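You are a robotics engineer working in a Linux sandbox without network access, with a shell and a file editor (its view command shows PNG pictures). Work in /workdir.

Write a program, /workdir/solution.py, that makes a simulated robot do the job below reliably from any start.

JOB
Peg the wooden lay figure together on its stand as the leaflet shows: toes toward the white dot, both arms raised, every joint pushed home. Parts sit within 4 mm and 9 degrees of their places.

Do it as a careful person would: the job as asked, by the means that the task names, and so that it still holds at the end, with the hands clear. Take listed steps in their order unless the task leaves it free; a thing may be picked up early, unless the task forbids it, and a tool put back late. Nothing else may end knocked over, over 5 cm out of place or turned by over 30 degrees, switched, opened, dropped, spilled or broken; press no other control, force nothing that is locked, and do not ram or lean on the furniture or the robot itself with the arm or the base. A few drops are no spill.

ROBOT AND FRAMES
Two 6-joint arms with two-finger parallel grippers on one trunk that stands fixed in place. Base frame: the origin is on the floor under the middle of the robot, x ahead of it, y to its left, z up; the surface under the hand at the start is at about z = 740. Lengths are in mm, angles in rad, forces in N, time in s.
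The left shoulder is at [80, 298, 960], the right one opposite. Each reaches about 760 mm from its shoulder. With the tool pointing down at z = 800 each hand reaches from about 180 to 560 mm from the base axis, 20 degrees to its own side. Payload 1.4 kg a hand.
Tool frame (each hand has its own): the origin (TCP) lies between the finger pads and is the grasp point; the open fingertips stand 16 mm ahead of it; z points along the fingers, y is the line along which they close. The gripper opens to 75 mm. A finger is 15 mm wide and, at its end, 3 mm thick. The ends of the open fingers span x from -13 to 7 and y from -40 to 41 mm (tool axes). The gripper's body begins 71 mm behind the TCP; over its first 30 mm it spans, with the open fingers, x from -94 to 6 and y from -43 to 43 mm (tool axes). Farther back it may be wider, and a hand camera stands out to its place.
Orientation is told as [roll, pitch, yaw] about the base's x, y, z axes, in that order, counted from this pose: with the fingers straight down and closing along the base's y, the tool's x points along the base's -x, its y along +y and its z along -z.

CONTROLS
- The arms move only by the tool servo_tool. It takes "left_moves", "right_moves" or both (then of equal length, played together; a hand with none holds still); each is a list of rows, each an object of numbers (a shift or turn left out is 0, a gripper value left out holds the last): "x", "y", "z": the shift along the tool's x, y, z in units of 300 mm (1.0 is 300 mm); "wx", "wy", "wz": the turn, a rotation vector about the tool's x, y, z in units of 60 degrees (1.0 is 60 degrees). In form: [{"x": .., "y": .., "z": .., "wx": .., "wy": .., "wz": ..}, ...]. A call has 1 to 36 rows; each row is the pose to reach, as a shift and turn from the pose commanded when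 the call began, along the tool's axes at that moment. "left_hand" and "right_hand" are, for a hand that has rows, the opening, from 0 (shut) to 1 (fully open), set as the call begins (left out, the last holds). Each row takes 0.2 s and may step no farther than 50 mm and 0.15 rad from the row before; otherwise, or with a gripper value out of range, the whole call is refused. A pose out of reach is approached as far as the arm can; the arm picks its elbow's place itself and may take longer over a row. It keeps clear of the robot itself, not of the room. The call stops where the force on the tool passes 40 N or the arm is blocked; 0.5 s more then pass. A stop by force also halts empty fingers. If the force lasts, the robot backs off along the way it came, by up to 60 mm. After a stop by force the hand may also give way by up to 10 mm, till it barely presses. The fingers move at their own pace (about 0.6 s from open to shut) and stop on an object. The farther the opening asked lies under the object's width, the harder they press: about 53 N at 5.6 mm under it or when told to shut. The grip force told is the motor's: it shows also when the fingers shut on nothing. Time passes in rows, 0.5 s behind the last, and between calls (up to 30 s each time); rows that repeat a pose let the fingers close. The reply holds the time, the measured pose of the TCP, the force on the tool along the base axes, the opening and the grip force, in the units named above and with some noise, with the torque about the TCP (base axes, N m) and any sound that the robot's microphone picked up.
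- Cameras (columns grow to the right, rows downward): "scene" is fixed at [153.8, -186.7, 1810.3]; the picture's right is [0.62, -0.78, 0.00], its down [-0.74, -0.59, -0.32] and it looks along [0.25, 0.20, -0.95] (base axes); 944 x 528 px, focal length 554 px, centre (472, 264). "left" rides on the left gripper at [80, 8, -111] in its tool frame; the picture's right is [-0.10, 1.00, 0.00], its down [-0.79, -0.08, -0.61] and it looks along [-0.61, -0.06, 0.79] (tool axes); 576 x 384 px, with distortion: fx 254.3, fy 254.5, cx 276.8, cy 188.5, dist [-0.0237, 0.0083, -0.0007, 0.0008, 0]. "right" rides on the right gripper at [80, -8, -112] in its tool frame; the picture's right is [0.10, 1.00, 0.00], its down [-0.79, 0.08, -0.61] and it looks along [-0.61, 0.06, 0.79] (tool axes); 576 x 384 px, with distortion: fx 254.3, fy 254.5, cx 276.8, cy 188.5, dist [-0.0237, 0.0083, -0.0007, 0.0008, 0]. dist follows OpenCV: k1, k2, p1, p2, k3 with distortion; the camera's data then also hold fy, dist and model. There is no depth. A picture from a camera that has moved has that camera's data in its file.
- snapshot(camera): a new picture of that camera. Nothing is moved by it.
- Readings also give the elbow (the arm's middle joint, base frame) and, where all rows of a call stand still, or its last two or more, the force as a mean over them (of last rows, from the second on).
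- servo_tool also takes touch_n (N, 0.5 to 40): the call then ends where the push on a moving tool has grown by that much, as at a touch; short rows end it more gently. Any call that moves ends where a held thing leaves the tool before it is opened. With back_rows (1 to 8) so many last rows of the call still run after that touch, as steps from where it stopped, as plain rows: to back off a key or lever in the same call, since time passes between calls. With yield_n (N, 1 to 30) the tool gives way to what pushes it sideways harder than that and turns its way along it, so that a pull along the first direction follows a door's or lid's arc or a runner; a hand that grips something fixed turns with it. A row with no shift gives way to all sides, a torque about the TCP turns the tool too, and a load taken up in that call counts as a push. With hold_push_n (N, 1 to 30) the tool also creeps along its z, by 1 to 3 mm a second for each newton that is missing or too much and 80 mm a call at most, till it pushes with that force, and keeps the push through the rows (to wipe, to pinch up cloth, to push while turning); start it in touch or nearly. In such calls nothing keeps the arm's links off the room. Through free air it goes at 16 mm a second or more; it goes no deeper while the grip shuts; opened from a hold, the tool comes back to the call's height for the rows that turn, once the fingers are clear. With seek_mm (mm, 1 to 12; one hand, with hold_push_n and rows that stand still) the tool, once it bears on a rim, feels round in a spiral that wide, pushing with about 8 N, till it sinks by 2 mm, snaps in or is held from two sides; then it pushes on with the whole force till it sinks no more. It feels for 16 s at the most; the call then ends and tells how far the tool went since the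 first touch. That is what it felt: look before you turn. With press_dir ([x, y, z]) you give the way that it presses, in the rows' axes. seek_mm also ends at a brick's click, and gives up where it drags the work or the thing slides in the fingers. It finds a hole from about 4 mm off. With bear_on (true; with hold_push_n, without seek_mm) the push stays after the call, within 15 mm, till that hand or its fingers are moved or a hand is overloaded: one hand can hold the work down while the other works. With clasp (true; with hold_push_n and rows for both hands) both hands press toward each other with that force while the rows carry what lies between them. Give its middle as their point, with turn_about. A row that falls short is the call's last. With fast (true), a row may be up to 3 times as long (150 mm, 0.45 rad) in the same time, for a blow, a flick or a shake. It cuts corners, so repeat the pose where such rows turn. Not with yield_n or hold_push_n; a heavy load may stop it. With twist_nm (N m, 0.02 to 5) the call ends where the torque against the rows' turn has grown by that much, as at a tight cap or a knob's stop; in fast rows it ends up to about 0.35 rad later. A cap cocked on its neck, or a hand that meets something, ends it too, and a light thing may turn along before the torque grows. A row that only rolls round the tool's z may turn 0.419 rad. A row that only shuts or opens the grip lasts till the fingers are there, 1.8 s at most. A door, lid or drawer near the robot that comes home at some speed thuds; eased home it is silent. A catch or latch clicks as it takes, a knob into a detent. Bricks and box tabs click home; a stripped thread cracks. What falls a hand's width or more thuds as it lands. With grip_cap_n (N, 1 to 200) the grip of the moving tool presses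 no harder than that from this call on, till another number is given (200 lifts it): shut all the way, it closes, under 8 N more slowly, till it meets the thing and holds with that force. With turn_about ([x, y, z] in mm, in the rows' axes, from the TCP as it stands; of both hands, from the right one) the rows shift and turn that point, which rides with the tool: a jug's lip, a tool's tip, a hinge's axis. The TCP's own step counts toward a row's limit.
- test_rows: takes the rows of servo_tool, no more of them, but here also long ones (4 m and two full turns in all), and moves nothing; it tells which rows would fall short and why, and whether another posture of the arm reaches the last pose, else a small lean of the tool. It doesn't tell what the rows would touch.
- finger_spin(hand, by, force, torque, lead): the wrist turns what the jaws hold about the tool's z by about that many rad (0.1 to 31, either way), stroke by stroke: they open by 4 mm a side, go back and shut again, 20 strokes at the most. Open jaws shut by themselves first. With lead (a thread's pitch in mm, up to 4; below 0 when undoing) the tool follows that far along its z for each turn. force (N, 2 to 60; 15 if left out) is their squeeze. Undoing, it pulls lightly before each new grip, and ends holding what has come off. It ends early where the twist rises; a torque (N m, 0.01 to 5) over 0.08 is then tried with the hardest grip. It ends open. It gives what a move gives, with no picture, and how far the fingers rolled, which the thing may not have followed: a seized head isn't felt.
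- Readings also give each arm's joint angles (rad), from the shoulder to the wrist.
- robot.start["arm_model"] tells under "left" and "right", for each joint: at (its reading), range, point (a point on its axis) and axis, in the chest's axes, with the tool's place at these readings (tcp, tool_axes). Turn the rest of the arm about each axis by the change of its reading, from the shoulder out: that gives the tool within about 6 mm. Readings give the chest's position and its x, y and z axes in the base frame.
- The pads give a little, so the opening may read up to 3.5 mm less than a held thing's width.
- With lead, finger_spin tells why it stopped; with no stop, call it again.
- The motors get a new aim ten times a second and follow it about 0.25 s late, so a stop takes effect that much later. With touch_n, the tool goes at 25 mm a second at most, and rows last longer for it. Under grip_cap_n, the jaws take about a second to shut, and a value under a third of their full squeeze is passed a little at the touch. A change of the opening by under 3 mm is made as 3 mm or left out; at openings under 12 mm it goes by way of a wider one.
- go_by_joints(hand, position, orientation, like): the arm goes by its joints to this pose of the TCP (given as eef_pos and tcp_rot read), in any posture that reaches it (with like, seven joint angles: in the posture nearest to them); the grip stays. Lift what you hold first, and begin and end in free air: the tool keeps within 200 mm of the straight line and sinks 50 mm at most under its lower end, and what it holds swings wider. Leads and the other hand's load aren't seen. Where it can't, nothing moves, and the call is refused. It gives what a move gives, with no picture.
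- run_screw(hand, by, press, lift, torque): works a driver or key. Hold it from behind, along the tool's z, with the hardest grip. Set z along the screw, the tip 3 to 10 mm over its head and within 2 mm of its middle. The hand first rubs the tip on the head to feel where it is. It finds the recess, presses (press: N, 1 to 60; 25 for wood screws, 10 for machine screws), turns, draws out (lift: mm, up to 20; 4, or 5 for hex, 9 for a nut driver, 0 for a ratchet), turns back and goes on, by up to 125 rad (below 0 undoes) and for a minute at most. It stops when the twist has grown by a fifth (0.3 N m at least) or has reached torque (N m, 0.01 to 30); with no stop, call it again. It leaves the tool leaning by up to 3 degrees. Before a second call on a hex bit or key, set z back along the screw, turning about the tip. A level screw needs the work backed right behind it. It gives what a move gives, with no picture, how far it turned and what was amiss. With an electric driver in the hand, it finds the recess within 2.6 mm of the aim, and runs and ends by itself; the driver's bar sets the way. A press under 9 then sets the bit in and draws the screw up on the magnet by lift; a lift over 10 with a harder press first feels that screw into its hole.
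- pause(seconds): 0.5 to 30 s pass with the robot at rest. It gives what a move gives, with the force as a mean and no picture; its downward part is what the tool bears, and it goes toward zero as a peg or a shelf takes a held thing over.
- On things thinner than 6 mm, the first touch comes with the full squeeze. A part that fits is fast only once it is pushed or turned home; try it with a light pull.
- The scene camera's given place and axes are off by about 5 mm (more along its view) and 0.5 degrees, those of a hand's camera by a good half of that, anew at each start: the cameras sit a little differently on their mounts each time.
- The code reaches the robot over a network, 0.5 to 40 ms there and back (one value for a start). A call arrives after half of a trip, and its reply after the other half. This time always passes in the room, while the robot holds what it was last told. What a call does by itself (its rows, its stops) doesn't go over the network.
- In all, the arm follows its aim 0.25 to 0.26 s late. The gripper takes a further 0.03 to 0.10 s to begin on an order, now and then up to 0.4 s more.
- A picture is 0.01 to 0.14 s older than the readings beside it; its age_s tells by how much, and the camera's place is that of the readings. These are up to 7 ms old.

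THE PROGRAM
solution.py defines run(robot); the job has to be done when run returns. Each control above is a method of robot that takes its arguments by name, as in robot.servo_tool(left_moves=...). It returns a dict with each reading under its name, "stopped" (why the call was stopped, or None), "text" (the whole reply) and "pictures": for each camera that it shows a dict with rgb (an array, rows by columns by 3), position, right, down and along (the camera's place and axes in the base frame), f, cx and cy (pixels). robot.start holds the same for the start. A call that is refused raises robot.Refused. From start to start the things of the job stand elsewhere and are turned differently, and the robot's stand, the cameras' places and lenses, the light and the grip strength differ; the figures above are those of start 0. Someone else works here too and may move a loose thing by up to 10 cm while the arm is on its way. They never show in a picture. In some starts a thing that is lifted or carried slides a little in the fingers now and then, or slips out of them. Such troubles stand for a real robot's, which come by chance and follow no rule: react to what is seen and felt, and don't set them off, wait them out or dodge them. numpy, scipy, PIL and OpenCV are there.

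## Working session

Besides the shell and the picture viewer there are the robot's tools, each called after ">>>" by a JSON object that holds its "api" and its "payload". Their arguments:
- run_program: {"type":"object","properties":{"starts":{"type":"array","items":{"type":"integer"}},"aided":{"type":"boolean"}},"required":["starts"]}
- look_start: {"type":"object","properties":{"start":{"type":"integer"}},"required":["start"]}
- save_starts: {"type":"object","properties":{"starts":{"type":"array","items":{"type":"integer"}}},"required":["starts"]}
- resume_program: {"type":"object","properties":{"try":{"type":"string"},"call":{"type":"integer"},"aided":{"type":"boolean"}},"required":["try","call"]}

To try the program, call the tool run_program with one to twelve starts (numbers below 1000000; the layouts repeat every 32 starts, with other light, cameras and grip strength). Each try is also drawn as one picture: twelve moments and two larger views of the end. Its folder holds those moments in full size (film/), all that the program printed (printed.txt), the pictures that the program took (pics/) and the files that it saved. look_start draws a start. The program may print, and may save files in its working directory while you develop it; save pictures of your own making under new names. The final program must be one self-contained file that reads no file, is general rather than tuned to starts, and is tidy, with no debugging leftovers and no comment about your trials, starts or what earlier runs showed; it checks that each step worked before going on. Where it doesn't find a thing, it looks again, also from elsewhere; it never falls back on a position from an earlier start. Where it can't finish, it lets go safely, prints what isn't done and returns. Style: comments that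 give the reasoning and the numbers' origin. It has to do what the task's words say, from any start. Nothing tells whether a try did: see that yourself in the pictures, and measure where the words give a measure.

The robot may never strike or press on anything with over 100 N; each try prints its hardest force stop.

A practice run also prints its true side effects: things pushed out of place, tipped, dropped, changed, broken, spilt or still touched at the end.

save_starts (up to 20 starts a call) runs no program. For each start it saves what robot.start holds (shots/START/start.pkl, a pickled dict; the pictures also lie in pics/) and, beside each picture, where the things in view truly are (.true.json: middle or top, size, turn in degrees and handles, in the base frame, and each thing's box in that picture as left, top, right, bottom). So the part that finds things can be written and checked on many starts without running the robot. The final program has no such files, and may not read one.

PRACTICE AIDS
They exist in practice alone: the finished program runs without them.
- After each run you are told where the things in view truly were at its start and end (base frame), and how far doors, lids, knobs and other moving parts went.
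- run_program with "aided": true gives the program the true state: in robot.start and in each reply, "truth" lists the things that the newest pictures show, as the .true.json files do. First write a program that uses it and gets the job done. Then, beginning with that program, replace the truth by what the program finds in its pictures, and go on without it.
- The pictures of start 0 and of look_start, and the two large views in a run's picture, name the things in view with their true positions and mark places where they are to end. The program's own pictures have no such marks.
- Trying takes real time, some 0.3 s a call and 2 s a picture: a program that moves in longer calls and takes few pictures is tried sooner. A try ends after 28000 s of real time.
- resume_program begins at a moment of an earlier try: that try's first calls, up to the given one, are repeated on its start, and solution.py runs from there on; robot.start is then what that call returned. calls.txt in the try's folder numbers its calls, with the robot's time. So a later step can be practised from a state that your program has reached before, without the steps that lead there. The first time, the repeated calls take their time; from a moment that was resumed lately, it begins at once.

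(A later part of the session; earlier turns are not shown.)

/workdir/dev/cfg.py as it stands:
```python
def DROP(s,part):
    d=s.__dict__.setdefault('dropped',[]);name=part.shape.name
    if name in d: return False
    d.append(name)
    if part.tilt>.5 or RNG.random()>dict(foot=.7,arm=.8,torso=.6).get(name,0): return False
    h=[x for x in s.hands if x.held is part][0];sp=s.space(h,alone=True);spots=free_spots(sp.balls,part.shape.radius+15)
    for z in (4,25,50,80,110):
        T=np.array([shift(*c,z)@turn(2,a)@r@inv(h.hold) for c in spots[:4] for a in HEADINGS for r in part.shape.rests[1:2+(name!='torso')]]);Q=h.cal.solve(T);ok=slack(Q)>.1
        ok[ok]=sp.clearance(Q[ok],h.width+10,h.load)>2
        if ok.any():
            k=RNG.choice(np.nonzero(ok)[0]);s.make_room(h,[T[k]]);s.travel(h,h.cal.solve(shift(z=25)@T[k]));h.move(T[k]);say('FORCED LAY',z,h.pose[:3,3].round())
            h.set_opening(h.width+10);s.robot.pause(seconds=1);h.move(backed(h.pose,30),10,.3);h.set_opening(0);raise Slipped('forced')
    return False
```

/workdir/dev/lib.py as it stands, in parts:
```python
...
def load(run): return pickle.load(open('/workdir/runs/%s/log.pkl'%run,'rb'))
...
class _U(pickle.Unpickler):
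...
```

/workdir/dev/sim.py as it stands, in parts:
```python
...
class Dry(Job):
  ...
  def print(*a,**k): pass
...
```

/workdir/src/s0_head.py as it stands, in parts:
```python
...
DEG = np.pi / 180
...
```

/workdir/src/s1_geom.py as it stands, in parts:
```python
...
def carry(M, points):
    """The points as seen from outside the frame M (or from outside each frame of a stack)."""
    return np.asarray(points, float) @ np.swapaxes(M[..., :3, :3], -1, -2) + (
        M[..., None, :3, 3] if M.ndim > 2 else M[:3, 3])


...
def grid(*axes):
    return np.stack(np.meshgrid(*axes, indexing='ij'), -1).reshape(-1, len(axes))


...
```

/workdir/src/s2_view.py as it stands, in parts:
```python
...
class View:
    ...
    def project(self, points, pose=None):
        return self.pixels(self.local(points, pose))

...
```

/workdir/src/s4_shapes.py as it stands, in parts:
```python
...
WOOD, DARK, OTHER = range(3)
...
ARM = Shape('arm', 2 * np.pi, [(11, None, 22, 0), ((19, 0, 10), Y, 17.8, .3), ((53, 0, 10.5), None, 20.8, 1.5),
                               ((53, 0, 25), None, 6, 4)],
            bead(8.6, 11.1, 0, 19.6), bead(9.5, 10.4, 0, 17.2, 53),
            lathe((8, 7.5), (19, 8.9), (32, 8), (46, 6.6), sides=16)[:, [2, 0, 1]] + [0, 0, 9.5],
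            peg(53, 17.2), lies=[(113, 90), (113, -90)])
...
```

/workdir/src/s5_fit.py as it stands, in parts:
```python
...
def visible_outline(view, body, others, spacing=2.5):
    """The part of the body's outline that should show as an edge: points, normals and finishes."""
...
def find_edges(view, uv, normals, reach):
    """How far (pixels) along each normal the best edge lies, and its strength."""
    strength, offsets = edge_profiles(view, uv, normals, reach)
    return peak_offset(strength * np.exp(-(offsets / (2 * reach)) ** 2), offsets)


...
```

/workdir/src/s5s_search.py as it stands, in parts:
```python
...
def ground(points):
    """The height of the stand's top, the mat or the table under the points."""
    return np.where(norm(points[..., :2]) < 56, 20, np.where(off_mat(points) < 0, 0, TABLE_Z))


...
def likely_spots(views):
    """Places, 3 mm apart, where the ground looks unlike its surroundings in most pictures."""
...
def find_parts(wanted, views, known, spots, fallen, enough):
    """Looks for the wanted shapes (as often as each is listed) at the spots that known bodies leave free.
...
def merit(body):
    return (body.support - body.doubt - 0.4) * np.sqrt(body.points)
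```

```bash
cd /workdir; : > dev/cfg.py; cat src/s4_shapes.py; grep -n -i "FORCED\|Setback\|stock\|found" runs/032_start39/out.txt runs/032_start40/out.txt runs/032_start45/out.txt | cut -c1-170 | head -70
```

```text
# ---------------------------------------------------------------------------------------------
# The parts: convex pieces measured in close pictures, and how they go together
# ---------------------------------------------------------------------------------------------

WOOD, DARK, OTHER = range(3)
# From this cost on a grip is rough: it serves to shift a part, but not to put it on the figure.
ROUGH = 24.


def lathe(*rings, sides=24, power=2.):
    """The corners of a turned piece, from rings (z, radius) or (z, radius along x, radius along y)."""
    c, s = np.cos(np.arange(sides) * 2 * np.pi / sides), np.sin(np.arange(sides) * 2 * np.pi / sides)
    bulge = (abs(c) ** power + abs(s) ** power) ** (-1 / power)
    return np.concatenate([np.c_[ring[1] * c * bulge, ring[-1] * s * bulge, np.full(sides, ring[0])] for ring in rings])


def bead(z, radius, low, high, x=0.):
    """A ball around (x, 0, z), cut flat at the heights low and high."""
    angles = np.linspace(*np.arcsin((np.array([low, high]) - z) / radius), 8)
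    return lathe(*zip(z + radius * np.sin(angles), radius * np.cos(angles))) + [x, 0, 0]


def block(low, high):
    return grid(*zip(low, high)).astype(float)


class Piece:
    """A convex solid."""

    def __init__(self, corners, finish=WOOD):
        self.corners, self.finish = corners, finish
        self.hull = ConvexHull(corners)
        self.planes = np.unique(self.hull.equations.round(4), axis=0)
        self.centre = (corners.min(0) + corners.max(0)) / 2
        self.radius = norm(corners - self.centre).max()

    def depth(self, points):
        return -(points @ self.planes[:, :3].T + self.planes[:, 3]).max(-1)

    def crossing(self, eye, points, grown=0.):
        """Where the ray from eye through each point (at 1) enters the piece; inf where it misses."""
        rays = points - eye
        found = np.full(len(points), np.inf)
        near = norm(np.cross(unit(rays), self.centre - eye)) < self.radius + max(grown, 0)
        if near.any():
            height, rate = self.planes[:, :3] @ eye + self.planes[:, 3] - grown, rays[near] @ self.planes[:, :3].T
            at = -height / np.where(rate == 0, 1e-9, rate)
            enter, leave = np.where(rate < 0, at, 0).max(1), np.where(rate >= 0, at, np.inf).min(1)
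            found[near] = np.where(enter < leave, enter, np.inf)
        return found

    def skin(self):
        """Points all over the surface, about 2 mm apart."""
        faces = self.corners[self.hull.simplices]
        mixes = np.random.default_rng(0).dirichlet([.7] * 3, 1 + 6000 // len(faces))
        points = np.r_[self.corners, (mixes @ faces).reshape(-1, 3)]
        return points[np.unique(points // 2.5, axis=0, return_index=True)[1]]

    def balls(self):
        """A few balls that stand for the piece to within about 1.5 mm."""
        bare = self.skin()
        half = np.ptp(self.corners, axis=0) / 2
        centres = self.centre + grid(*[np.arange(-(h // 2), h // 2 + 1) * 2 for h in half])
        radii = self.depth(centres) + 0.8
        centres, radii = centres[radii > 2], radii[radii > 2]
        covers = cdist(centres, bare) < radii[:, None] + 2
        chosen = []
        while covers.shape[1] > 0.04 * len(bare) and covers.any():
            chosen.append((covers.sum(1) + 0.01 * radii).argmax())
            covers = covers[:, ~covers[chosen[-1]]]
        return np.c_[centres[chosen], radii[chosen]]


def peg(x, z, square=False, height=12.):
    """A dark peg, 6 mm across, with its chamfer."""
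    rings = (0, 2.95), (height - 1.6, 2.95), (height, 1.85)
    corners = np.concatenate([block((-r, -r, h), (r, r, h))[::2] for h, r in rings]) if square else lathe(*rings, sides=12)
    return Piece(corners + [x, 0, z], DARK)


class Shape:
    """A kind of part. Its origin is the mouth of its socket, z is up, and toes point along -y.

    period: the turn about z after which it looks the same (0 for a round part).
    grips: where the pads may lie, as (height or point, direction of closing or None for any, width, cost).
    lies: how it rests when it has fallen over, as (tilt, azimuth of the side that is down) in degrees;
    in these poses its centre of mass lies lowest."""

    def __init__(self, name, period, grips, *pieces, lies=()):
        self.name, self.period, self.grips = name, period, grips
        self.pieces = [p if isinstance(p, Piece) else Piece(p) for p in pieces]
        self.corners = np.concatenate([p.corners for p in self.pieces])
        self.centre = (self.corners.min(0) + self.corners.max(0)) / 2
        self.radius = norm(self.corners - self.centre).max()
        # Each resting pose, the upright one first.
        self.rests = [self.lowered(turn(1, tilt * DEG) @ turn(2, -azimuth * DEG)) for tilt, azimuth in ((0, 0), *lies)]

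    def lowered(self, M):
        """The same turn, with the shape's middle over the origin of a level surface that it touches."""
        return shift(*-carry(M, self.centre)[:2], -carry(M, self.corners)[:, 2].min()) @ M

    def skin(self):
        return np.concatenate([p.skin() for p in self.pieces])

    def balls(self):
        return np.concatenate([p.balls() for p in self.pieces])


X, Y = np.eye(3)[:2]
FOOT = Shape('foot', 2 * np.pi, [(13, X, 19.5, 0), (16, None, 18.5, .5), (29, None, 6, 6)],
             lathe((0, 10), (7, 10), (14, 9.3), (21, 8)),
             np.array([(s * x, -y, k * (16.4 - 0.325 * y)) for s in (1, -1) for k in (0, 1)
                       for x, y in ((8.6, 4.7), (9.8, 18.3), (10.3, 24.5), (9.2, 32.5), (4.3, 38))]),
             peg(0, 21), lies=[(96, 0), (96, 180)])
SHIN = Shape('shin', 0, [(34, None, 21.4, 0), (55.7, None, 19.4, 1.5)],
             lathe((0, 7), (10, 8.3), (20, 9.7), (30, 10.5), (36, 10.7), (42, 10), (48, 7)),
             bead(55.7, 9.7, 48, 62), peg(0, 62), lies=[(88, 0)])
THIGH = Shape('thigh', 0, [(41, None, 26, 0), (58, None, 22.6, 1.5)],
              lathe((0, 9.1), (12, 10.5), (24, 11.7), (36, 12.9), (46, 13.1), (51, 8.2)),
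              bead(58.1, 11.3, 50, 66), peg(0, 66), lies=[(85, 0)])
PELVIS = Shape('pelvis', np.pi, [(16, Y, 36, 0), (16, X, 67, 2), (44, X, 6, 5), (44, Y, 6, 5)],
               lathe((0, 33.5, 17.6), (8, 33.5, 18.1), (20, 33.3, 18), (28, 30.3, 16.4), (36, 22.8, 12.3),
                     sides=32, power=3.), peg(0, 36, True), lies=[(90, 90)])
WAIST = Shape('waist ball', np.pi / 2, [(13, None, 31, 0), (30, X, 6, 4), (30, Y, 6, 4)],
              bead(11, 15.5, 0, 22), peg(0, 22, True), lies=[(116, 0)])
TORSO = Shape('torso', np.pi, [(34, Y, 39.6, 0), (66, None, 6, 3), (10, X, 70, ROUGH + 6)],
              lathe((0, 25.6, 13.7), (10, 31.3, 16), (20, 35.7, 18.2), (30, 39.1, 19.8), (40, 39.9, 19.9), sides=32),
              lathe((40, 20, 19.1), (48, 18.6, 18.2), (54, 15.3, 14.8), (58, 9.2, 9.2)),
              peg(0, 58), peg(32, 40, True, 13.5), peg(-32, 40, True, 13.5), lies=[(84, 90), (107, 90)])
NECK = Shape('neck', 0, [(12, None, 16, 0), (25, None, 6, 4)],
             lathe((0, 8.9), (6, 7.8)), lathe((6, 7.8), (17, 8)), peg(0, 17), lies=[(93, 0)])
HEAD = Shape('head', 0, [(25, None, 32.6, 0)],
             lathe((0, 8.1), (6, 11.8), (13, 14.7), (21, 16.3), (28, 16.3), (35, 14.2), (41, 9.7), (44, 2.5)),
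             lies=[(82, 0)])
ARM = Shape('arm', 2 * np.pi, [(11, None, 22, 0), ((19, 0, 10), Y, 17.8, .3), ((53, 0, 10.5), None, 20.8, 1.5),
                               ((53, 0, 25), None, 6, 4)],
            bead(8.6, 11.1, 0, 19.6), bead(9.5, 10.4, 0, 17.2, 53),
            lathe((8, 7.5), (19, 8.9), (32, 8), (46, 6.6), sides=16)[:, [2, 0, 1]] + [0, 0, 9.5],
            peg(53, 17.2), lies=[(113, 90), (113, -90)])
FOREARM = Shape('forearm', 0, [(14, None, 17, 0), (40, None, 14.4, 1.5)],
                lathe((0, 7), (8, 8.6), (16, 8.4), (26, 7.1), (34, 6.1)), bead(39.9, 7.2, 34, 44),
                peg(0, 44), lies=[(93, 0)])
HAND = Shape('hand', np.pi, [(height, turn(2, angle * DEG)[:3, 0], size * width, extra + cost)
                             for height, size, extra in ((13, 1, 0), (18, .99, .3))
                             for angle, width, cost in ((0, 22.4, 0), (90, 14.2, 0), (15, 22, 1.3), (-15, 22, 1.3))],
             lathe((0, 9.8, 6.2), (6, 10.9, 7.1), (14, 11.2, 7.1), (23, 10.2, 6.6), (30, 8.1, 5.3), (36, 3.3, 2.1)),
             lies=[(96, 90)])
STAND = Shape('stand', 2 * np.pi, [], Piece(lathe((0, 64), (13.5, 64), (18, 59), (20, 52), sides=48), OTHER),
              Piece(lathe((20, 1.95), (187, 1.95), sides=8), OTHER), peg(19, 20, True, 10), peg(-19, 20, True, 10))
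STAND.balls = np.r_[[(0, 0, z, 2.5) for z in range(21, 187, 3)], [(x, 0, 26, 5) for x in (19, -19)]]

# The leaflet's steps in their order: the part, the step that it sits on (None: the stand), its place
# there and its turn. Steps of the same shape may be done in either order.
STEPS = [(FOOT, None, (19, 0, 20), 0), (FOOT, None, (-19, 0, 20), 0),
         (SHIN, 0, (0, 0, 21), 0), (SHIN, 1, (0, 0, 21), 0),
         (THIGH, 2, (0, 0, 62), 0), (THIGH, 3, (0, 0, 62), 0),
         (PELVIS, None, (0, 0, 169), 0), (WAIST, 6, (0, 0, 36), 0), (TORSO, 7, (0, 0, 22), 0),
         (NECK, 8, (0, 0, 58), 0), (HEAD, 9, (0, 0, 17), 0),
         (ARM, 8, (32, 0, 40), 0), (ARM, 8, (-32, 0, 40), np.pi),
         (FOREARM, 11, (53, 0, 17.2), 0), (FOREARM, 12, (53, 0, 17.2), 0),
         (HAND, 13, (0, 0, 44), 0), (HAND, 14, (0, 0, 44), 0)]
SHAPES = list(dict.fromkeys(step[0] for step in STEPS))


class Body:
    """A shape somewhere, with the spread (mm and degrees, in the board's axes) of what is known of its pose.

    A rare stance has to fit the pictures better than a plain one, by its doubt."""

    def __init__(self, shape, pose, spread=(2, 2, .6, 1, 1, 6), doubt=0.):
        self.shape, self.pose, self.spread, self.doubt = shape, pose, np.array(spread, float), doubt
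        self.support = self.points = 0

    @property
    def centre(self):
        return carry(self.pose, self.shape.centre)

    @property
    def balls(self):
        return moved_balls(self.pose, self.shape.balls)

    @property
    def tilt(self):
        return np.arccos(np.clip(self.pose[2, 2], -1, 1))


def moved_balls(M, balls):
    return np.c_[carry(M, balls[:, :3]), balls[:, 3]]


runs/032_start39/out.txt:1:STOCK 22 views; wanted 17 lost [] found 17 shin(65 -105 t0 s0.77) call 43 t 49
runs/032_start39/out.txt:10:FORCED LAY 25 [-174. -154.   37.]
runs/032_start39/out.txt:12:STOCK 4 views; wanted ['foot'] lost [] found 1 foot(-178 -181 t95 s0.90) call 77 t 155
runs/032_start39/out.txt:57:STOCK 4 views; wanted ['foot'] lost [] found 1 foot(-186 -189 t0 s0.91) call 166 t 318
runs/032_start39/out.txt:175:FORCED LAY 50 [-19. 235.  69.]
runs/032_start39/out.txt:179:STOCK 4 views; wanted ['torso'] lost [] found 1 tors(54 186 t86 s0.68) call 447 t 700
runs/032_start39/out.txt:191:STOCK 4 views; wanted ['torso'] lost [] found 1 tors(60 185 t91 s0.82) call 488 t 779
runs/032_start39/out.txt:198:STOCK 4 views; wanted ['torso'] lost [] found 0 call 509 t 825
runs/032_start39/out.txt:200:STOCK 18 views; wanted ['torso'] lost [] found 0 call 553 t 893
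runs/032_start39/out.txt:202:STOCK 18 views; wanted 9 lost [] found 8 fore(135 239 t0 s0.80) call 598 t 969
runs/032_start39/out.txt:203:TROUBLE not to be found: torso call 598 t 969 [ 44. 255. 137.] [-138. -234.  150.]
runs/032_start39/out.txt:204:STOCK 18 views; wanted ['torso'] lost [] found 1 tors(50 187 t86 s0.65) call 643 t 1040
runs/032_start39/out.txt:293:STOCK 4 views; wanted ['arm'] lost [] found 1 arm(-138 -29 t3 s0.80) call 828 t 1282
runs/032_start39/out.txt:406:STOCK 4 views; wanted ['arm'] lost [] found 1 arm(-184 87 t3 s0.81) call 1134 t 1708
runs/032_start39/out.txt:432:STOCK 4 views; wanted ['arm'] lost [] found 1 arm(-154 -33 t2 s0.84) call 1194 t 1820
runs/032_start39/out.txt:441:STOCK 4 views; wanted ['arm'] lost [] found 1 arm(-154 -34 t3 s0.78) call 1225 t 1880
runs/032_start39/out.txt:472:STOCK 4 views; wanted ['arm'] lost [] found 1 arm(-152 -32 t2 s0.84) call 1295 t 1995
runs/032_start39/out.txt:522:STOCK 4 views; wanted ['arm'] lost [] found 1 arm(-179 13 t113 s0.94) call 1485 t 2271
runs/032_start39/out.txt:546:STOCK 4 views; wanted ['torso', 'neck', 'head', 'arm'] lost [] found 1 tors(-32 -118 t1 s0.73) call 1600 t 2507
runs/032_start39/out.txt:548:STOCK 4 views; wanted ['neck', 'head', 'arm'] lost ['torso'] found 2 head(-35 -226 t83 s0.72) tors(-29 -161 t87 s0.72) call 1649 t 2635
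runs/032_start39/out.txt:550:STOCK 4 views; wanted ['neck', 'arm'] lost [] found 0 call 1673 t 2694
runs/032_start39/out.txt:552:STOCK 4 views; wanted ['neck', 'arm'] lost [] found 1 arm(-89 -178 t2 s0.76) call 1682 t 2715
runs/032_start39/out.txt:554:STOCK 4 views; wanted ['neck'] lost ['arm'] found 0 call 1706 t 2769
runs/032_start39/out.txt:556:STOCK 4 views; wanted ['neck', 'arm'] lost [] found 0 call 1748 t 2881
runs/032_start39/out.txt:558:STOCK 18 views; wanted ['neck', 'arm'] lost [] found 0 call 1831 t 3037
runs/032_start39/out.txt:560:STOCK 18 views; wanted 9 lost [] found 7 arm(-184 10 t3 s0.72) head(-34 -226 t86 s0.79) tors(-29 -161 t86 s0.62) call 1923 t 3236
runs/032_start39/out.txt:561:TROUBLE not to be found: neck, arm call 1923 t 3236 [-240.  413.  249.] [   3. -474.  144.]
runs/032_start40/out.txt:1:STOCK 22 views; wanted 17 lost [] found 17 tors(132 260 t1 s0.77) shin(116 107 t1 s0.78) call 43 t 51
runs/032_start40/out.txt:197:STOCK 4 views; wanted ['torso'] lost [] found 1 tors(-224 127 t55 s0.87) call 419 t 625
runs/032_start40/out.txt:259:FORCED LAY 80 [-47. 230.  82.]
runs/032_start40/out.txt:261:STOCK 4 views; wanted ['arm'] lost [] found 1 arm(7 174 t2 s0.80) call 563 t 807
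runs/032_start40/out.txt:284:STOCK 4 views; wanted ['arm'] lost [] found 1 arm(7 173 t1 s0.72) call 619 t 893
runs/032_start40/out.txt:292:STOCK 4 views; wanted ['arm'] lost [] found 1 arm(7 173 t3 s0.80) call 632 t 919
runs/032_start40/out.txt:344:STOCK 4 views; wanted ['arm'] lost [] found 1 arm(-177 -107 t2 s0.81) call 728 t 1113
runs/032_start40/out.txt:351:STOCK 4 views; wanted ['arm'] lost [] found 1 arm(-177 -108 t1 s0.76) call 749 t 1158
runs/032_start40/out.txt:358:STOCK 4 views; wanted ['arm'] lost [] found 1 arm(-177 -107 t3 s0.78) call 768 t 1198
runs/032_start40/out.txt:387:STOCK 4 views; wanted ['arm'] lost [] found 1 arm(-182 91 t3 s0.81) call 833 t 1313
runs/032_start40/out.txt:394:STOCK 4 views; wanted ['arm'] lost [] found 1 arm(-181 90 t3 s0.82) call 853 t 1350
runs/032_start45/out.txt:1:STOCK 23 views; wanted 17 lost [] found 17 foot(68 120 t1 s0.74) call 51 t 98
runs/032_start45/out.txt:10:FORCED LAY 80 [-64. 206.  90.]
runs/032_start45/out.txt:12:STOCK 4 views; wanted ['foot'] lost [] found 1 foot(-33 216 t1 s0.95) call 77 t 165
runs/032_start45/out.txt:229:STOCK 4 views; wanted ['arm'] lost [] found 1 arm(-15 -105 t3 s0.77) call 492 t 742
runs/032_start45/out.txt:238:STOCK 4 views; wanted ['arm'] lost [] found 1 arm(-11 -108 t112 s0.89) call 531 t 826
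runs/032_start45/out.txt:270:STOCK 4 views; wanted ['arm'] lost [] found 1 arm(2 -103 t2 s0.77) call 605 t 935
runs/032_start45/out.txt:279:STOCK 4 views; wanted ['arm'] lost [] found 1 arm(1 -104 t3 s0.81) call 637 t 1023
runs/032_start45/out.txt:289:STOCK 4 views; wanted ['arm'] lost [] found 1 arm(-149 21 t3 s0.83) call 660 t 1089
runs/032_start45/out.txt:294:STOCK 4 views; wanted ['arm'] lost [] found 1 arm(-149 21 t3 s0.80) call 672 t 1122
runs/032_start45/out.txt:347:STOCK 4 views; wanted ['arm'] lost [] found 1 arm(-165 -21 t5 s0.77) call 833 t 1343
runs/032_start45/out.txt:371:STOCK 4 views; wanted ['torso', 'neck', 'head', 'arm'] lost [] found 1 tors(-119 166 t0 s0.66) call 931 t 1547
runs/032_start45/out.txt:373:STOCK 4 views; wanted ['neck', 'head', 'arm'] lost [] found 0 call 960 t 1616
runs/032_start45/out.txt:375:STOCK 4 views; wanted ['neck', 'head', 'arm'] lost [] found 0 call 988 t 1682
runs/032_start45/out.txt:377:STOCK 4 views; wanted ['neck', 'head', 'arm'] lost [] found 0 call 1017 t 1752
runs/032_start45/out.txt:379:STOCK 18 views; wanted ['neck', 'head', 'arm'] lost [] found 0 call 1097 t 1912
runs/032_start45/out.txt:381:STOCK 18 views; wanted 9 lost [] found 5 call 1160 t 2047
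runs/032_start45/out.txt:382:TROUBLE not to be found: torso, neck, head, arm call 1160 t 2047 [ -21. -155.  151.] [  30. -440.  145.]
runs/032_start45/out.txt:383:STOCK 18 views; wanted ['torso', 'neck', 'head', 'arm'] lost [] found 1 tors(-120 166 t0 s0.63) call 1234 t 2201
runs/032_start45/out.txt:385:STOCK 18 views; wanted 9 lost [] found 6 arm(-164 -21 t2 s0.75) tors(-119 166 t1 s0.58) call 1304 t 2357
runs/032_start45/out.txt:386:TROUBLE not to be found: neck, head, arm call 1304 t 2357 [-257.  364.  252.] [  11. -175.  212.]
runs/032_start45/out.txt:390:STOCK 4 views; wanted ['torso', 'neck', 'head', 'arm'] lost [] found 2 tors(-86 123 t84 s0.67) head(-53 67 t84 s0.77) call 1354 t 2494
runs/032_start45/out.txt:392:STOCK 18 views; wanted ['neck', 'arm'] lost [] found 1 arm(-126 78 t0 s0.61) call 1407 t 2593
runs/032_start45/out.txt:394:STOCK 18 views; wanted 9 lost [] found 7 arm(-165 -21 t2 s0.78) tors(-86 123 t86 s0.73) head(-53 67 t86 s0.80) call 1494 t 2783
runs/032_start45/out.txt:395:TROUBLE not to be found: neck, arm call 1494 t 2783 [-259.  364.  253.] [  21. -201.  141.]
```

```bash
cd /workdir; cat > dev/t20.py <<'EOF'
from lib import *
from lib import _U
def pegs(body,views,others):
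    hit=[];dark=[]
    for view in views:
        pts,nor,fin=visible_outline(view,body,others,1.5)
        k=fin==DARK
        if k.sum()<3: continue
        uv=view.project(carry(body.pose,pts[k]))
        miss,st=find_edges(view,uv,nor[k],1.5)
        hit+=list((st>4)&(abs(miss)<.8))
    return np.mean(hit) if hit else np.nan,len(hit)
for f in sorted(glob.glob('/tmp/g/032_start4[05]/t*.pkl')):
    D=_U(open(f,'rb')).load()
    if ARM not in D['missing']: continue
    vs=D['views']
    for v in vs: v.cache={}
    known=D['figure']+D['loose']
    spots=likely_spots(vs)
    t=time.time()
    up=find_parts([ARM],vs,known,spots,False,.72)[0]
    if not up: print(f,'none');continue
    b=up[0]
    around=b.centre+grid(*[np.arange(-15,16,3)]*2,[0]);around[:,2]=ground(around)
    r=find_parts([ARM],vs,known,around,True,1)[1]
    print(f[-16:],len(vs),'up %.2f'%b.support,b.points,'%.2f'%merit(b),pegs(b,vs,known),'|',[(round(x.tilt/DEG),round(x.support,2),x.points,round(merit(x),2),pegs(x,vs,known)) for x in r[:2]],'%.1fs'%(time.time()-t))
EOF
cd dev; timeout 500 python3 t20.py
```

```text
tart40/t0043.pkl 22 up 0.97 215 8.40 (np.float64(0.9487179487179487), 39) | [(0, np.float64(0.97), 215, np.float64(8.4), (np.float64(0.9743589743589743), 39)), (4, np.float64(0.37), 271, np.float64(-0.5), (np.float64(0.2), 30))] 4.8s
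tart40/t0563.pkl 4 up 0.80 220 6.00 (np.float64(0.14), 50) | [(114, np.float64(0.93), 220, np.float64(7.47), (np.float64(0.8604651162790697), 43)), (3, np.float64(0.8), 220, np.float64(5.93), (np.float64(0.2), 50))] 2.2s
tart40/t0619.pkl 4 up 0.72 246 5.04 (np.float64(0.16981132075471697), 53) | [(112, np.float64(0.96), 236, np.float64(8.12), (np.float64(0.9666666666666667), 30)), (2, np.float64(0.82), 249, np.float64(6.61), (np.float64(0.1694915254237288), 59))] 1.6s
tart40/t0632.pkl 4 up 0.80 243 6.21 (np.float64(0.11864406779661017), 59) | [(113, np.float64(0.92), 240, np.float64(7.63), (np.float64(0.9210526315789473), 38)), (3, np.float64(0.8), 244, np.float64(6.24), (np.float64(0.0847457627118644), 59))] 2.1s
tart40/t0728.pkl 4 up 0.81 230 6.20 (np.float64(0.19298245614035087), 57) | [(114, np.float64(0.94), 231, np.float64(7.83), (np.float64(0.7254901960784313), 51)), (3, np.float64(0.82), 235, np.float64(6.39), (np.float64(0.17543859649122806), 57))] 1.7s
tart40/t0749.pkl 4 up 0.76 254 5.69 (np.float64(0.23636363636363636), 55) | [(113, np.float64(0.94), 255, np.float64(8.18), (np.float64(0.8333333333333334), 54)), (114, np.float64(0.94), 255, np.float64(8.12), (np.float64(0.8), 55))] 1.8s
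tart40/t0768.pkl 4 up 0.78 237 5.87 (np.float64(0.1724137931034483), 58) | [(113, np.float64(0.94), 238, np.float64(7.9), (np.float64(0.7884615384615384), 52)), (2, np.float64(0.76), 239, np.float64(5.54), (np.float64(0.15517241379310345), 58))] 1.8s
tart40/t0833.pkl 4 up 0.81 254 6.55 (np.float64(0.09433962264150944), 53) | [(113, np.float64(0.94), 251, np.float64(8.04), (np.float64(0.7755102040816326), 49))] 1.3s
tart40/t0853.pkl 4 up 0.82 252 6.62 (np.float64(0.10909090909090909), 55) | [(113, np.float64(0.95), 250, np.float64(8.14), (np.float64(0.8125), 48))] 1.3s
tart45/t0045.pkl 23 up 0.99 408 11.83 (np.float64(0.9280575539568345), 139) | [(0, np.float64(0.98), 406, np.float64(11.75), (np.float64(0.9064748201438849), 139)), (114, np.float64(0.69), 407, np.float64(5.23), (np.float64(0.26119402985074625), 134))] 4.3s
```

```bash
cd /workdir; cat src/s7_plan.py | sed -n 1,362p
```

```text
# ---------------------------------------------------------------------------------------------
# Choosing a grasp that serves where a part is and where it has to go
# ---------------------------------------------------------------------------------------------

HEADINGS = np.arange(24) * 15 * DEG
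PITCHES = np.arange(-60, 151, 7.5) * DEG
# Where a part's grip lies on the pads (x and z in the tool frame), and what that costs: low parts
# need the very tip, which holds less well.
PADS = ((-4, 4, 0.), (0, 9, 0.8), (2, 12, 2.5))
# The open fingers are this much wider than the part; the narrow one is for the figure and tight places.
WIDE, NARROW = 20., 11.
# How far the tool stands back before and after a grasp, and how far a part is first lifted.
BACK, LIFT = 55., 34.
# What it costs to put a part down and take it again, and to pass it to the other hand.
STOPOVER, HANDOVER = 4., 7.

# Grasps by variant and heading: tool poses in the part's frame, each variant's width, and costs.
Grasps = collections.namedtuple('Grasps', 'tools widths costs')
# One stretch of a part's way: the hand takes it by the grasp and brings it to the pose. In a handover
# that pose is in the air, and the relay is the other hand's stretch from there.
Leg = collections.namedtuple('Leg', 'cost hand grasp width opening rough pose relay', defaults=[None] * 7)
NO_WAY = Leg(np.inf)


def on_taper(shape, width):
    """Whether a grip is the one across the torso's tapering hips. A hard squeeze would shoot the torso
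    out of it, so it only serves to shift one that lies too far off for any other."""
    return (shape is TORSO) & (width > 60)


@functools.cache
def grasps(shape):
    """The fingers have to close on the grip alone: what stands out farther should be 3 mm from them."""
    found = []
    for (point, closing, width, rank), (x, z, cost), pitch in itertools.product(shape.grips, PADS, PITCHES):
        G = shift(*point if np.ndim(point) else point * UP) @ tool_axes(HEADINGS, pitch) @ shift(-x, 0, -z)
        some = np.ones(len(G), bool) if closing is None else abs(G[:, :3, 1] @ closing) > 0.99
        local, room = carry(inv(G[some]), shape.skin), np.full(len(G), -1.)
        out = (abs(local[..., 1]) > width / 2 + 1.2) | (local[..., 2] < -35)
        distance = np.full(out.shape, 3.)
        distance[out] = jaw_distance(local[out], width, True)
        room[some] = distance.min(1, initial=3)
        if room.max() > 1:
            found.append((G, width, np.where(room > 1, cost + rank + 3 - room, np.inf)))
    return Grasps(*map(np.array, zip(*found)))


def pinch(points):
    """How closing fingers meet these points of the tool frame: the middle and the width of what they
    hold, and how likely that is to turn or squirt out of them (1 is too likely)."""
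    def contacts(x, z):
        x, z = points[:, 0] + x, points[:, 2] + z
        held = points[(x < 6.5) & (x > np.interp(z, WEDGE_Z, WEDGE_X)) & (z < 16)]
        return np.array([held[y > y.max() - 0.7].mean(0) for y in (-held[:, 1], held[:, 1])]) if len(held) else np.zeros((2, 3))

    a, b = contacts(0, 0)
    width = b[1] - a[1] + 0.5
    narrowing = max(width - np.ptp(contacts(*step)[:, 1]) for step in ((3, 0), (-3, 0), (0, 3)))
    return (a[1] + b[1]) / 2, width, max(narrowing / 1.8, norm((b - a)[::2]) / width / 0.6, -min(a[2], b[2]) / 10)


def with_extra(shape, tools, widths, costs):
    """The shape's grasps and some more. The headings of these are the turns that leave the part alike."""
    alike = np.where(abs(wrap(HEADINGS, shape.period or HEADINGS[1])) < 1e-6, 0, np.inf)
    extra = turn(2, HEADINGS) @ np.reshape(tools, (-1, 1, 4, 4)), widths, np.add.outer(costs, alike)
    return Grasps(*map(np.concatenate, zip(grasps(shape), extra)))


def backed(tools, distance):
    """The tool drawn back from a part, halfway between upward and along the fingers."""
    return placed(tools, tools[..., :3, 3] + distance * unit(UP - tools[..., :3, 2]))


class Station:
    """What each grasp of a part costs one hand at one pose. Reach is worked out for all of them at
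    once, clearance only for those that come into question."""

    def __init__(self, space, body, choice, on_figure=False):
        self.space, self.hand, self.body, self.on_figure = space, space.hand, body, on_figure
        self.grasps, self.widths, self.rough = choice.tools, choice.widths, choice.costs >= ROUGH
        self.cost, self.checked = np.full(choice.costs.shape, np.inf), np.zeros(choice.costs.shape, bool)
        self.openings = np.zeros(choice.costs.shape)
        usable = (choice.costs < (ROUGH if on_figure else np.inf)) & (self.grasps[..., :3, 2] @ body.pose[2, :3] < 0.4)
        usable[on_taper(body.shape, self.widths)] &= body.tilt > 1.2
        # The waist ball's outline tells too little of its turn; fingers on its square peg set that right.
        blind = (body.shape is WAIST) & on_figure & (self.widths > 10)
        lowest = carry(body.pose @ self.grasps[usable], [CAMERA_BALL[:3], (6.5, 0, 16), (-8, 0, 16), (-96, 0, -49)])
        usable[usable] = (lowest[..., 2] - ground(lowest) > [CAMERA_BALL[3] + 4, 1.5, 1.5, 2]).all(-1)
        tools, cost = body.pose @ self.grasps[usable], (choice.costs / 2 + 20 * blind[:, None])[usable]
        room = slack(self.hand.cal.solve(tools))
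        # The fingers should close level, and on the figure the camera should look in under the part.
        cost = cost + 8 * np.maximum(abs(tools[:, 2, 1]) - 0.1, 0)
        if on_figure:
            # Lining a part up moves the wrist by some 10 mm, and an outstretched arm is hard to steer.
            room = np.minimum(room, slack(self.hand.cal.solve(shift(z=20) @ tools)))
            cost = cost + 45 * np.maximum(0.16 - room, 0)
            cost = cost + 9 * np.maximum(-(tools[:, 2, :3] @ self.hand.cal.mount[:3, 2]) - 0.2, 0)
            # The wrist should keep to its own side of the way by which the other camera comes to watch.
            seat, side = body.pose[:3, 3], self.hand.side
            way = unit((carry(self.hand.from_base, (60, -300 * side, 0)) - seat)[:2])
            cost = cost + 0.1 * np.maximum(70 - side * (carry(tools, [(0, 0, -170)])[:, 0] - seat)[:, :2] @ [way[1], -way[0]], 0)
        # What has failed is tried again only if nothing much different serves, and three times at most.
        failures = sum(np.exp(-(norm(tools[:, :3, 3] - failed[:3, 3]) / 30) ** 2 -
                              ((tools[:, :3, :3] - failed[:3, :3]) ** 2).sum((1, 2)) / 0.3) for failed in self.hand.failed)
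        self.cost[usable] = np.where((room > 0.04) & (failures < 2.5), cost + 6 * np.maximum(0.3 - room, 0) + 7 * failures, np.inf)

    def tightness(self, tools, opening):
        """The cost of tight places on the way to these grasps and up from them."""
        way = np.stack([backed(tools, d) for d in (0, 12, 28, BACK)] +
                       [shift(z=z) @ tools for z in (14, 26 if self.on_figure else LIFT)], 1)
        joints, own = self.hand.cal.solve(way), self.body.balls
        room = self.space.clearance(joints.reshape(-1, 6), opening, solid=False).reshape(len(tools), -1).min(1)
        room = np.minimum(room, self.space.clearance(joints[:, 3], opening))
        local = carry(inv(way[:, :4]), own[:, :3])
        by_itself = np.minimum((jaw_distance(local, opening) - own[:, 3]).min((1, 2)),
                               (jaw_distance(local[:, 3], opening, True) - own[:, 3]).min(1) - 3)
        fine = (room > 1.5) & (by_itself > 1) & (slack(joints).min(1) > 0.01)
        return np.where(fine, 0.04 * np.maximum(10 - room, 0) ** 2, np.inf)

    def check(self, variants, headings):
        fresh = np.zeros_like(self.checked)
        fresh[variants, headings] = True
        fresh &= ~self.checked & np.isfinite(self.cost)
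        self.checked |= fresh
        for width in np.unique(self.widths[fresh.any(1)]):
            some = fresh & (self.widths == width)[:, None]
            openings = np.minimum(width + np.array([NARROW] if self.on_figure else [WIDE, NARROW]), 75)
            tools = self.body.pose @ self.grasps[some]
            costs = np.array([self.tightness(tools, opening) + 1.5 * k for k, opening in enumerate(openings)])
            self.cost[some] += costs.min(0)
            self.openings[some] = openings[costs.argmin(0)]

    def best(self, count, noise=0.):
        """The variants and headings of the cheapest grasps; with noise they are more varied."""
        noise = noise * np.random.default_rng(0).random(self.cost.shape)
        while True:
            order = np.argsort(self.cost + noise, axis=None)[:count + 50]
            variants, headings = np.unravel_index(order[np.isfinite(self.cost.flat[order])], self.cost.shape)
            if self.checked[variants[:count], headings[:count]].all():
                return variants[:count], headings[:count]
            self.check(variants, headings)

    def leg(self, *index):
        """The taking of the part by the grasp of that variant and heading."""
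        return Leg(self.cost[index], self.hand, self.grasps[index], self.widths[index[0]], self.openings[index], self.rough[index])


def match(source, goal, thorough):
    """The cheapest grasp for both stations: its cost, its variant and its heading at each. Unless it
    is thorough, the cost is a lower bound."""
    alike = max(round(source.body.shape.period / HEADINGS[1]), 1)
    while True:
        at_goal = goal.cost.reshape(len(goal.cost), -1, alike)
        total = source.cost + np.tile(at_goal.min(1), 24 // alike)
        best = np.argsort(total, axis=None)[:50] if thorough else total.argmin()[None]
        k, a = np.unravel_index(best[np.isfinite(total.flat[best])], total.shape)
        if not len(k):
            return None
        b = at_goal[k, :, a % alike].argmin(1) * alike + a % alike
        if not thorough or source.checked[k[0], a[0]] and goal.checked[k[0], b[0]]:
            return total[k[0], a[0]], k[0], a[0], b[0]
        source.check(k, a)
        goal.check(k, b)


def meeting(spaces, tools, openings):
    """A pose in the air at which both arms reach their grasps of one part, or None. Low over the mat
    is best, where a part that falls is least likely to be lost."""
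    places = grid((-250, -180, -120), spaces[0].hand.from_base[1, 3] + np.array([-110, 0, 110]), (140, 230))
    poses = np.tile(np.eye(4), (len(places), 250, 1, 1))
    poses[..., :3, :3], poses[..., :3, 3] = Rotation.random(250, 0).as_matrix(), places[:, None]
    poses = poses.reshape(-1, 4, 4)
    joints = [space.hand.cal.solve(poses[:, None] @ tool @ np.array([shift(), shift(z=-BACK)]))
              for space, tool in zip(spaces, tools)]
    room = np.minimum(*[slack(q).min(1) for q in joints])
    order = np.argsort(off_mat(poses[:, :3, 3]) + poses[:, 2, 3] / 3 - 300 * np.minimum(room, 0.35))
    order = order[room[order] > 0.15][:60]
    for space, q, opening in zip(spaces, joints, openings):
        order = order[space.clearance(q[order].reshape(-1, 6), opening).reshape(-1, 2).min(1) > 25]
    order = order[ball_gap(*spaces[0].hand.balls(joints[0][order, 0]), *spaces[1].hand.balls(joints[1][order, 0])) > 25]
    return poses[order[0]] if len(order) else None


def free_spots(balls, radius):
    """Up to seven places on the mat, well apart, with room for a part of that radius."""
    spots = grid(np.arange(-180, 61, 15.), np.arange(-300, 301, 15.))
    apart = cdist(spots, balls[:, :2]) - balls[:, 3]
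    # The low pins only have to clear the part itself; the gripper passes over them.
    room = np.where(balls[:, 2] + balls[:, 3] < 9, np.where(apart > radius + 4, np.inf, 0), apart).min(1)
    room = np.minimum(room, norm(spots) - STAND_TIERS[1][0])
    worth = np.where(room > radius + 12, np.minimum(room, 90) - 0.06 * abs(spots[:, 1]), -np.inf)
    found = []
    while len(found) < 7 and worth.max() > -np.inf:
        found.append(spots[worth.argmax()])
        worth[norm(spots - found[-1]) < 75] = -np.inf
    return found


def sinkings(shape):
    """The mat leaves level fingers no room, so they can't turn a part all the way. These are poses short
    of that, each with the one that the part sinks into when let go: onto its side, or upright if it is squat."""
    found = [(turn(1, -20 * DEG) @ rest, rest) for rest in shape.rests[1:]]
    if shape in (FOOT, PELVIS, WAIST, NECK):
        uprights = [turn(1, -np.arccos(rest[2, 2])) @ rest for rest in shape.rests[1:]]
        found += [(turn(1, lean * DEG) @ upright, upright) for upright in uprights for lean in (22, 32)]
    return found


class Planner:
    """Finds how one part gets to its seat: straight, from hand to hand, or by way of places where it
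    is put down and gripped anew."""

    def __init__(self, spaces, part, seats):
        self.spaces, self.part, self.seats = spaces, part, seats
        self.holder = next((space.hand for space in spaces if space.hand.held is part), None)
        self.choice, self.stations, self.legs, self.falls = grasps(part.shape), {}, {}, {}
        if self.holder:
            self.choice = with_extra(part.shape, [inv(self.holder.hold)], [self.holder.width + 1.5], [ROUGH * self.holder.rough])
        elif self.easiest().cost > 3:
            extra = [self.best_few(*more()) for more in (self.slanted_grasps, self.pinches)]
            self.choice, self.stations = with_extra(part.shape, *map(np.concatenate, zip(*extra))), {}

    def station(self, space, body):
        if (space, body) not in self.stations:
            station = self.stations[space, body] = Station(space, body, self.choice, body in self.seats)
            if self.holder and body is self.part:
                station.cost[:], station.checked[:] = np.inf, True
                station.cost[-1, 0] = 0 if space.hand is self.holder else np.inf
            elif self.holder and body not in self.seats and space.hand is not self.holder:
                station.cost[-1] = np.inf
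        return self.stations[space, body]

    def easiest(self):
        """The cheapest way of taking the part, no matter where it can go from there."""
        stations = [self.station(space, self.part) for space in self.spaces]
        legs = [station.leg(*index) for station in stations for index in zip(*station.best(1))]
        return min(legs, key=lambda leg: leg.cost, default=NO_WAY)

    def slanted_grasps(self):
        """In an awkward place a part may only be had with the pads a few degrees off its sides."""
        tools, widths, costs = self.choice
        there, random = self.part.pose @ tools, np.random.default_rng(0)
        variants, headings = np.nonzero(np.isfinite(costs) & (there[..., 2, 2] < -0.3) & (abs(there[..., 2, 1]) < 0.6))
        drawn = random.integers(len(variants), size=6000)
        variants, headings = variants[drawn], headings[drawn]
        slant, tip = random.uniform(-1, 1, (len(drawn), 6)) * [1.5, 0, 1.5, 10, 5, 10], shift(z=10)
        tools = tools[variants, headings] @ tip @ motion(slant) @ inv(tip)
        return tools, widths[variants], costs[variants, headings] + 2 + norm(slant[:, [3, 5]]) / 3

    def pinches(self):
        """Failing that, any pinch that is likely to hold serves to shift it."""
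        part, random, count = self.part, np.random.default_rng(0), 40000
        heading, pitch, roll, x, z = random.uniform((-np.pi, -.7, -.5, -4, 5), (np.pi, 1.15, .5, 3, 13), (count, 5)).T
        tools = placed(tool_axes(heading, pitch) @ turn(0, roll), random.choice(part.balls[:, :3], count))
        tools = tools @ motion(-np.outer(x, np.eye(6)[0]) - np.outer(z, np.eye(6)[2]))
        tips = carry(tools, [(x, y, 16) for x in (6.5, -8) for y in (10, -10)])
        tools = tools[(tips[..., 2] > ground(part.centre) + 1.5).all(1)]
        tools = tools[np.maximum(*[slack(space.hand.cal.solve(tools)) for space in self.spaces]) > 0.04][:2500]
        found = [(np.eye(4), 0, np.inf)]
        for tool in inv(part.pose) @ tools:
            middle, width, flaw = pinch(carry(inv(tool), part.shape.skin))
            if flaw < 1 and 5 < width < 59:
                lever = norm(carry(tool, (0, middle, 8)) - part.shape.centre)
                found.append((tool @ shift(y=middle), 2 * round(width / 2), ROUGH + 12 * flaw + lever / 8))
        return map(np.array, zip(*found))

    def best_few(self, tools, widths, costs):
        """Of some more grasps, those that each hand takes the part by most easily."""
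        choice = Grasps(tools[:, None], widths, costs[:, None])
        good = np.concatenate([Station(space, self.part, choice).best(8)[0] for space in self.spaces])
        return tools[good], widths[good], costs[good]

    def leg(self, source, goal, thorough):
        key = source, goal, thorough
        if key not in self.legs:
            self.legs[key] = Leg(0) if self.falls.get(source) is goal else self.best_leg(*key)
        return self.legs[key]

    def best_leg(self, source, goal, thorough):
        best = NO_WAY
        for space in self.spaces:
            here, there = self.station(space, source), self.station(space, goal)
            cost, variant, a, b = match(here, there, thorough) or (np.inf,) * 4
            if cost < best.cost:
                best = here.leg(variant, a)
                best = best._replace(cost=cost, pose=goal.pose @ self.choice.tools[variant, b] @ inv(best.grasp))
        for spaces in (self.spaces, self.spaces[::-1]) if goal in self.seats else ():
            here, there = self.station(spaces[0], source), self.station(spaces[1], goal)
            bound = here.cost.min() + there.cost.min() + HANDOVER
            if bound < best.cost:
                best = min(best, self.handover(spaces, here, there) if thorough else Leg(bound), key=lambda leg: leg.cost)
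        return best

    def handover(self, spaces, here, there):
        """The cheapest pair of grasps that leave each other room, also while one hand draws back."""
        shape, (k, a), (m, b) = self.part.shape, here.best(50, 5), there.best(60, 4)
        firm = ~on_taper(shape, self.choice.widths[k])
        k, a = k[firm], a[firm]
        if not len(k) or not len(m):
            return NO_WAY
        turns = [angle for angle in HEADINGS[::3] if abs(wrap(angle, shape.period or HEADINGS[1])) < 1e-6]
        m, b, turns = np.repeat(m, len(turns)), np.repeat(b, len(turns)), np.tile(turns, len(m))
        tools = self.choice.tools[k, a], turn(2, turns) @ self.choice.tools[m, b]
        widths = self.choice.widths[k], self.choice.widths[m]
        costs = (here.cost + ROUGH * here.rough)[k, a][:, None] + there.cost[m, b] + HANDOVER
        tries = 0
        for i, j in zip(*np.unravel_index(np.argsort(costs, axis=None)[:4000], costs.shape)):
            pair, openings = (tools[0][i], tools[1][j]), np.minimum([widths[0][i], widths[1][j]], 75 - NARROW) + NARROW
            if all(jaw_distance(carry(inv(pair[s]) @ pair[1 - s] @ shift(z=-back), jaw_points(openings[1 - s], 4)),
                                openings[s], True).min() > 4 for back in (0, 20, BACK) for s in (0, 1)):
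                pose, tries = meeting(spaces, pair, openings), tries + 1
                if pose is not None:
                    relay = Leg(0, there.hand, pair[1], widths[1][j], openings[1], False, there.body.pose @ turn(2, -turns[j]))
                    return here.leg(k[i], a[i])._replace(cost=costs[i, j], pose=pose, relay=relay)
                if tries > 30:
                    break
        return NO_WAY

    def cheapest(self, chains, best=(np.inf, None)):
        """The cost of the cheapest chain of poses, and that chain."""
        def cost(chain, thorough):
            total = STOPOVER * (len(chain) - 2)
            for source, goal in zip(chain[:-1], chain[1:]):
                total += self.leg(source, goal, thorough).cost if total < best[0] else np.inf
            return total

        for bound, chain in sorted(((cost(chain, False), chain) for chain in chains), key=lambda c: c[0])[:40]:
            if bound >= best[0] - 1:
                break
            best = min(best, (cost(chain, True), chain), key=lambda c: c[0])
        return best

    def stopovers(self):
        """For some free spots on the mat, the poses in which the part could be put down there."""
        shape = self.part.shape
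        return [[Body(shape, shift(*spot) @ turn(2, yaw) @ rest)
                 for rest in (shape.rests if self.part.tilt > 0.7 else shape.rests[:1])
                 for yaw in HEADINGS[::2] if yaw < max(shape.period, 0.2) - 0.1 or rest[2, 2] < 0.9]
                for spot in free_spots(self.spaces[0].balls, shape.radius)]

    def direct(self, seats=None):
        return self.cheapest([(self.part, seat) for seat in seats or self.seats])

    def indirect(self, best=(np.inf, None)):
        best = self.cheapest([(self.part, a, seat) for place in self.stopovers for a in place for seat in self.seats], best)
        if best[0] == np.inf:
            best = self.cheapest([(self.part, a, b, seat) for place in self.stopovers
                                  for a, b in itertools.permutations(place, 2) for seat in self.seats])
        if best[0] > ROUGH:
            shape = self.part.shape
            for place, yaw, poses in itertools.product(self.stopovers, HEADINGS[::2], sinkings(shape)):
                short, rest = (Body(shape, shift(*place[0].centre[:2]) @ turn(2, yaw) @ shape.lowered(M)) for M in poses)
                self.falls[short] = rest
            best = self.cheapest([(self.part, a, b, seat) for a, b in self.falls.items() for seat in self.seats], best)
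        return best

    def aside(self):
        """Any way of putting the part down on a free spot."""
        return self.cheapest([(self.part, a) for place in self.stopovers for a in place])
```

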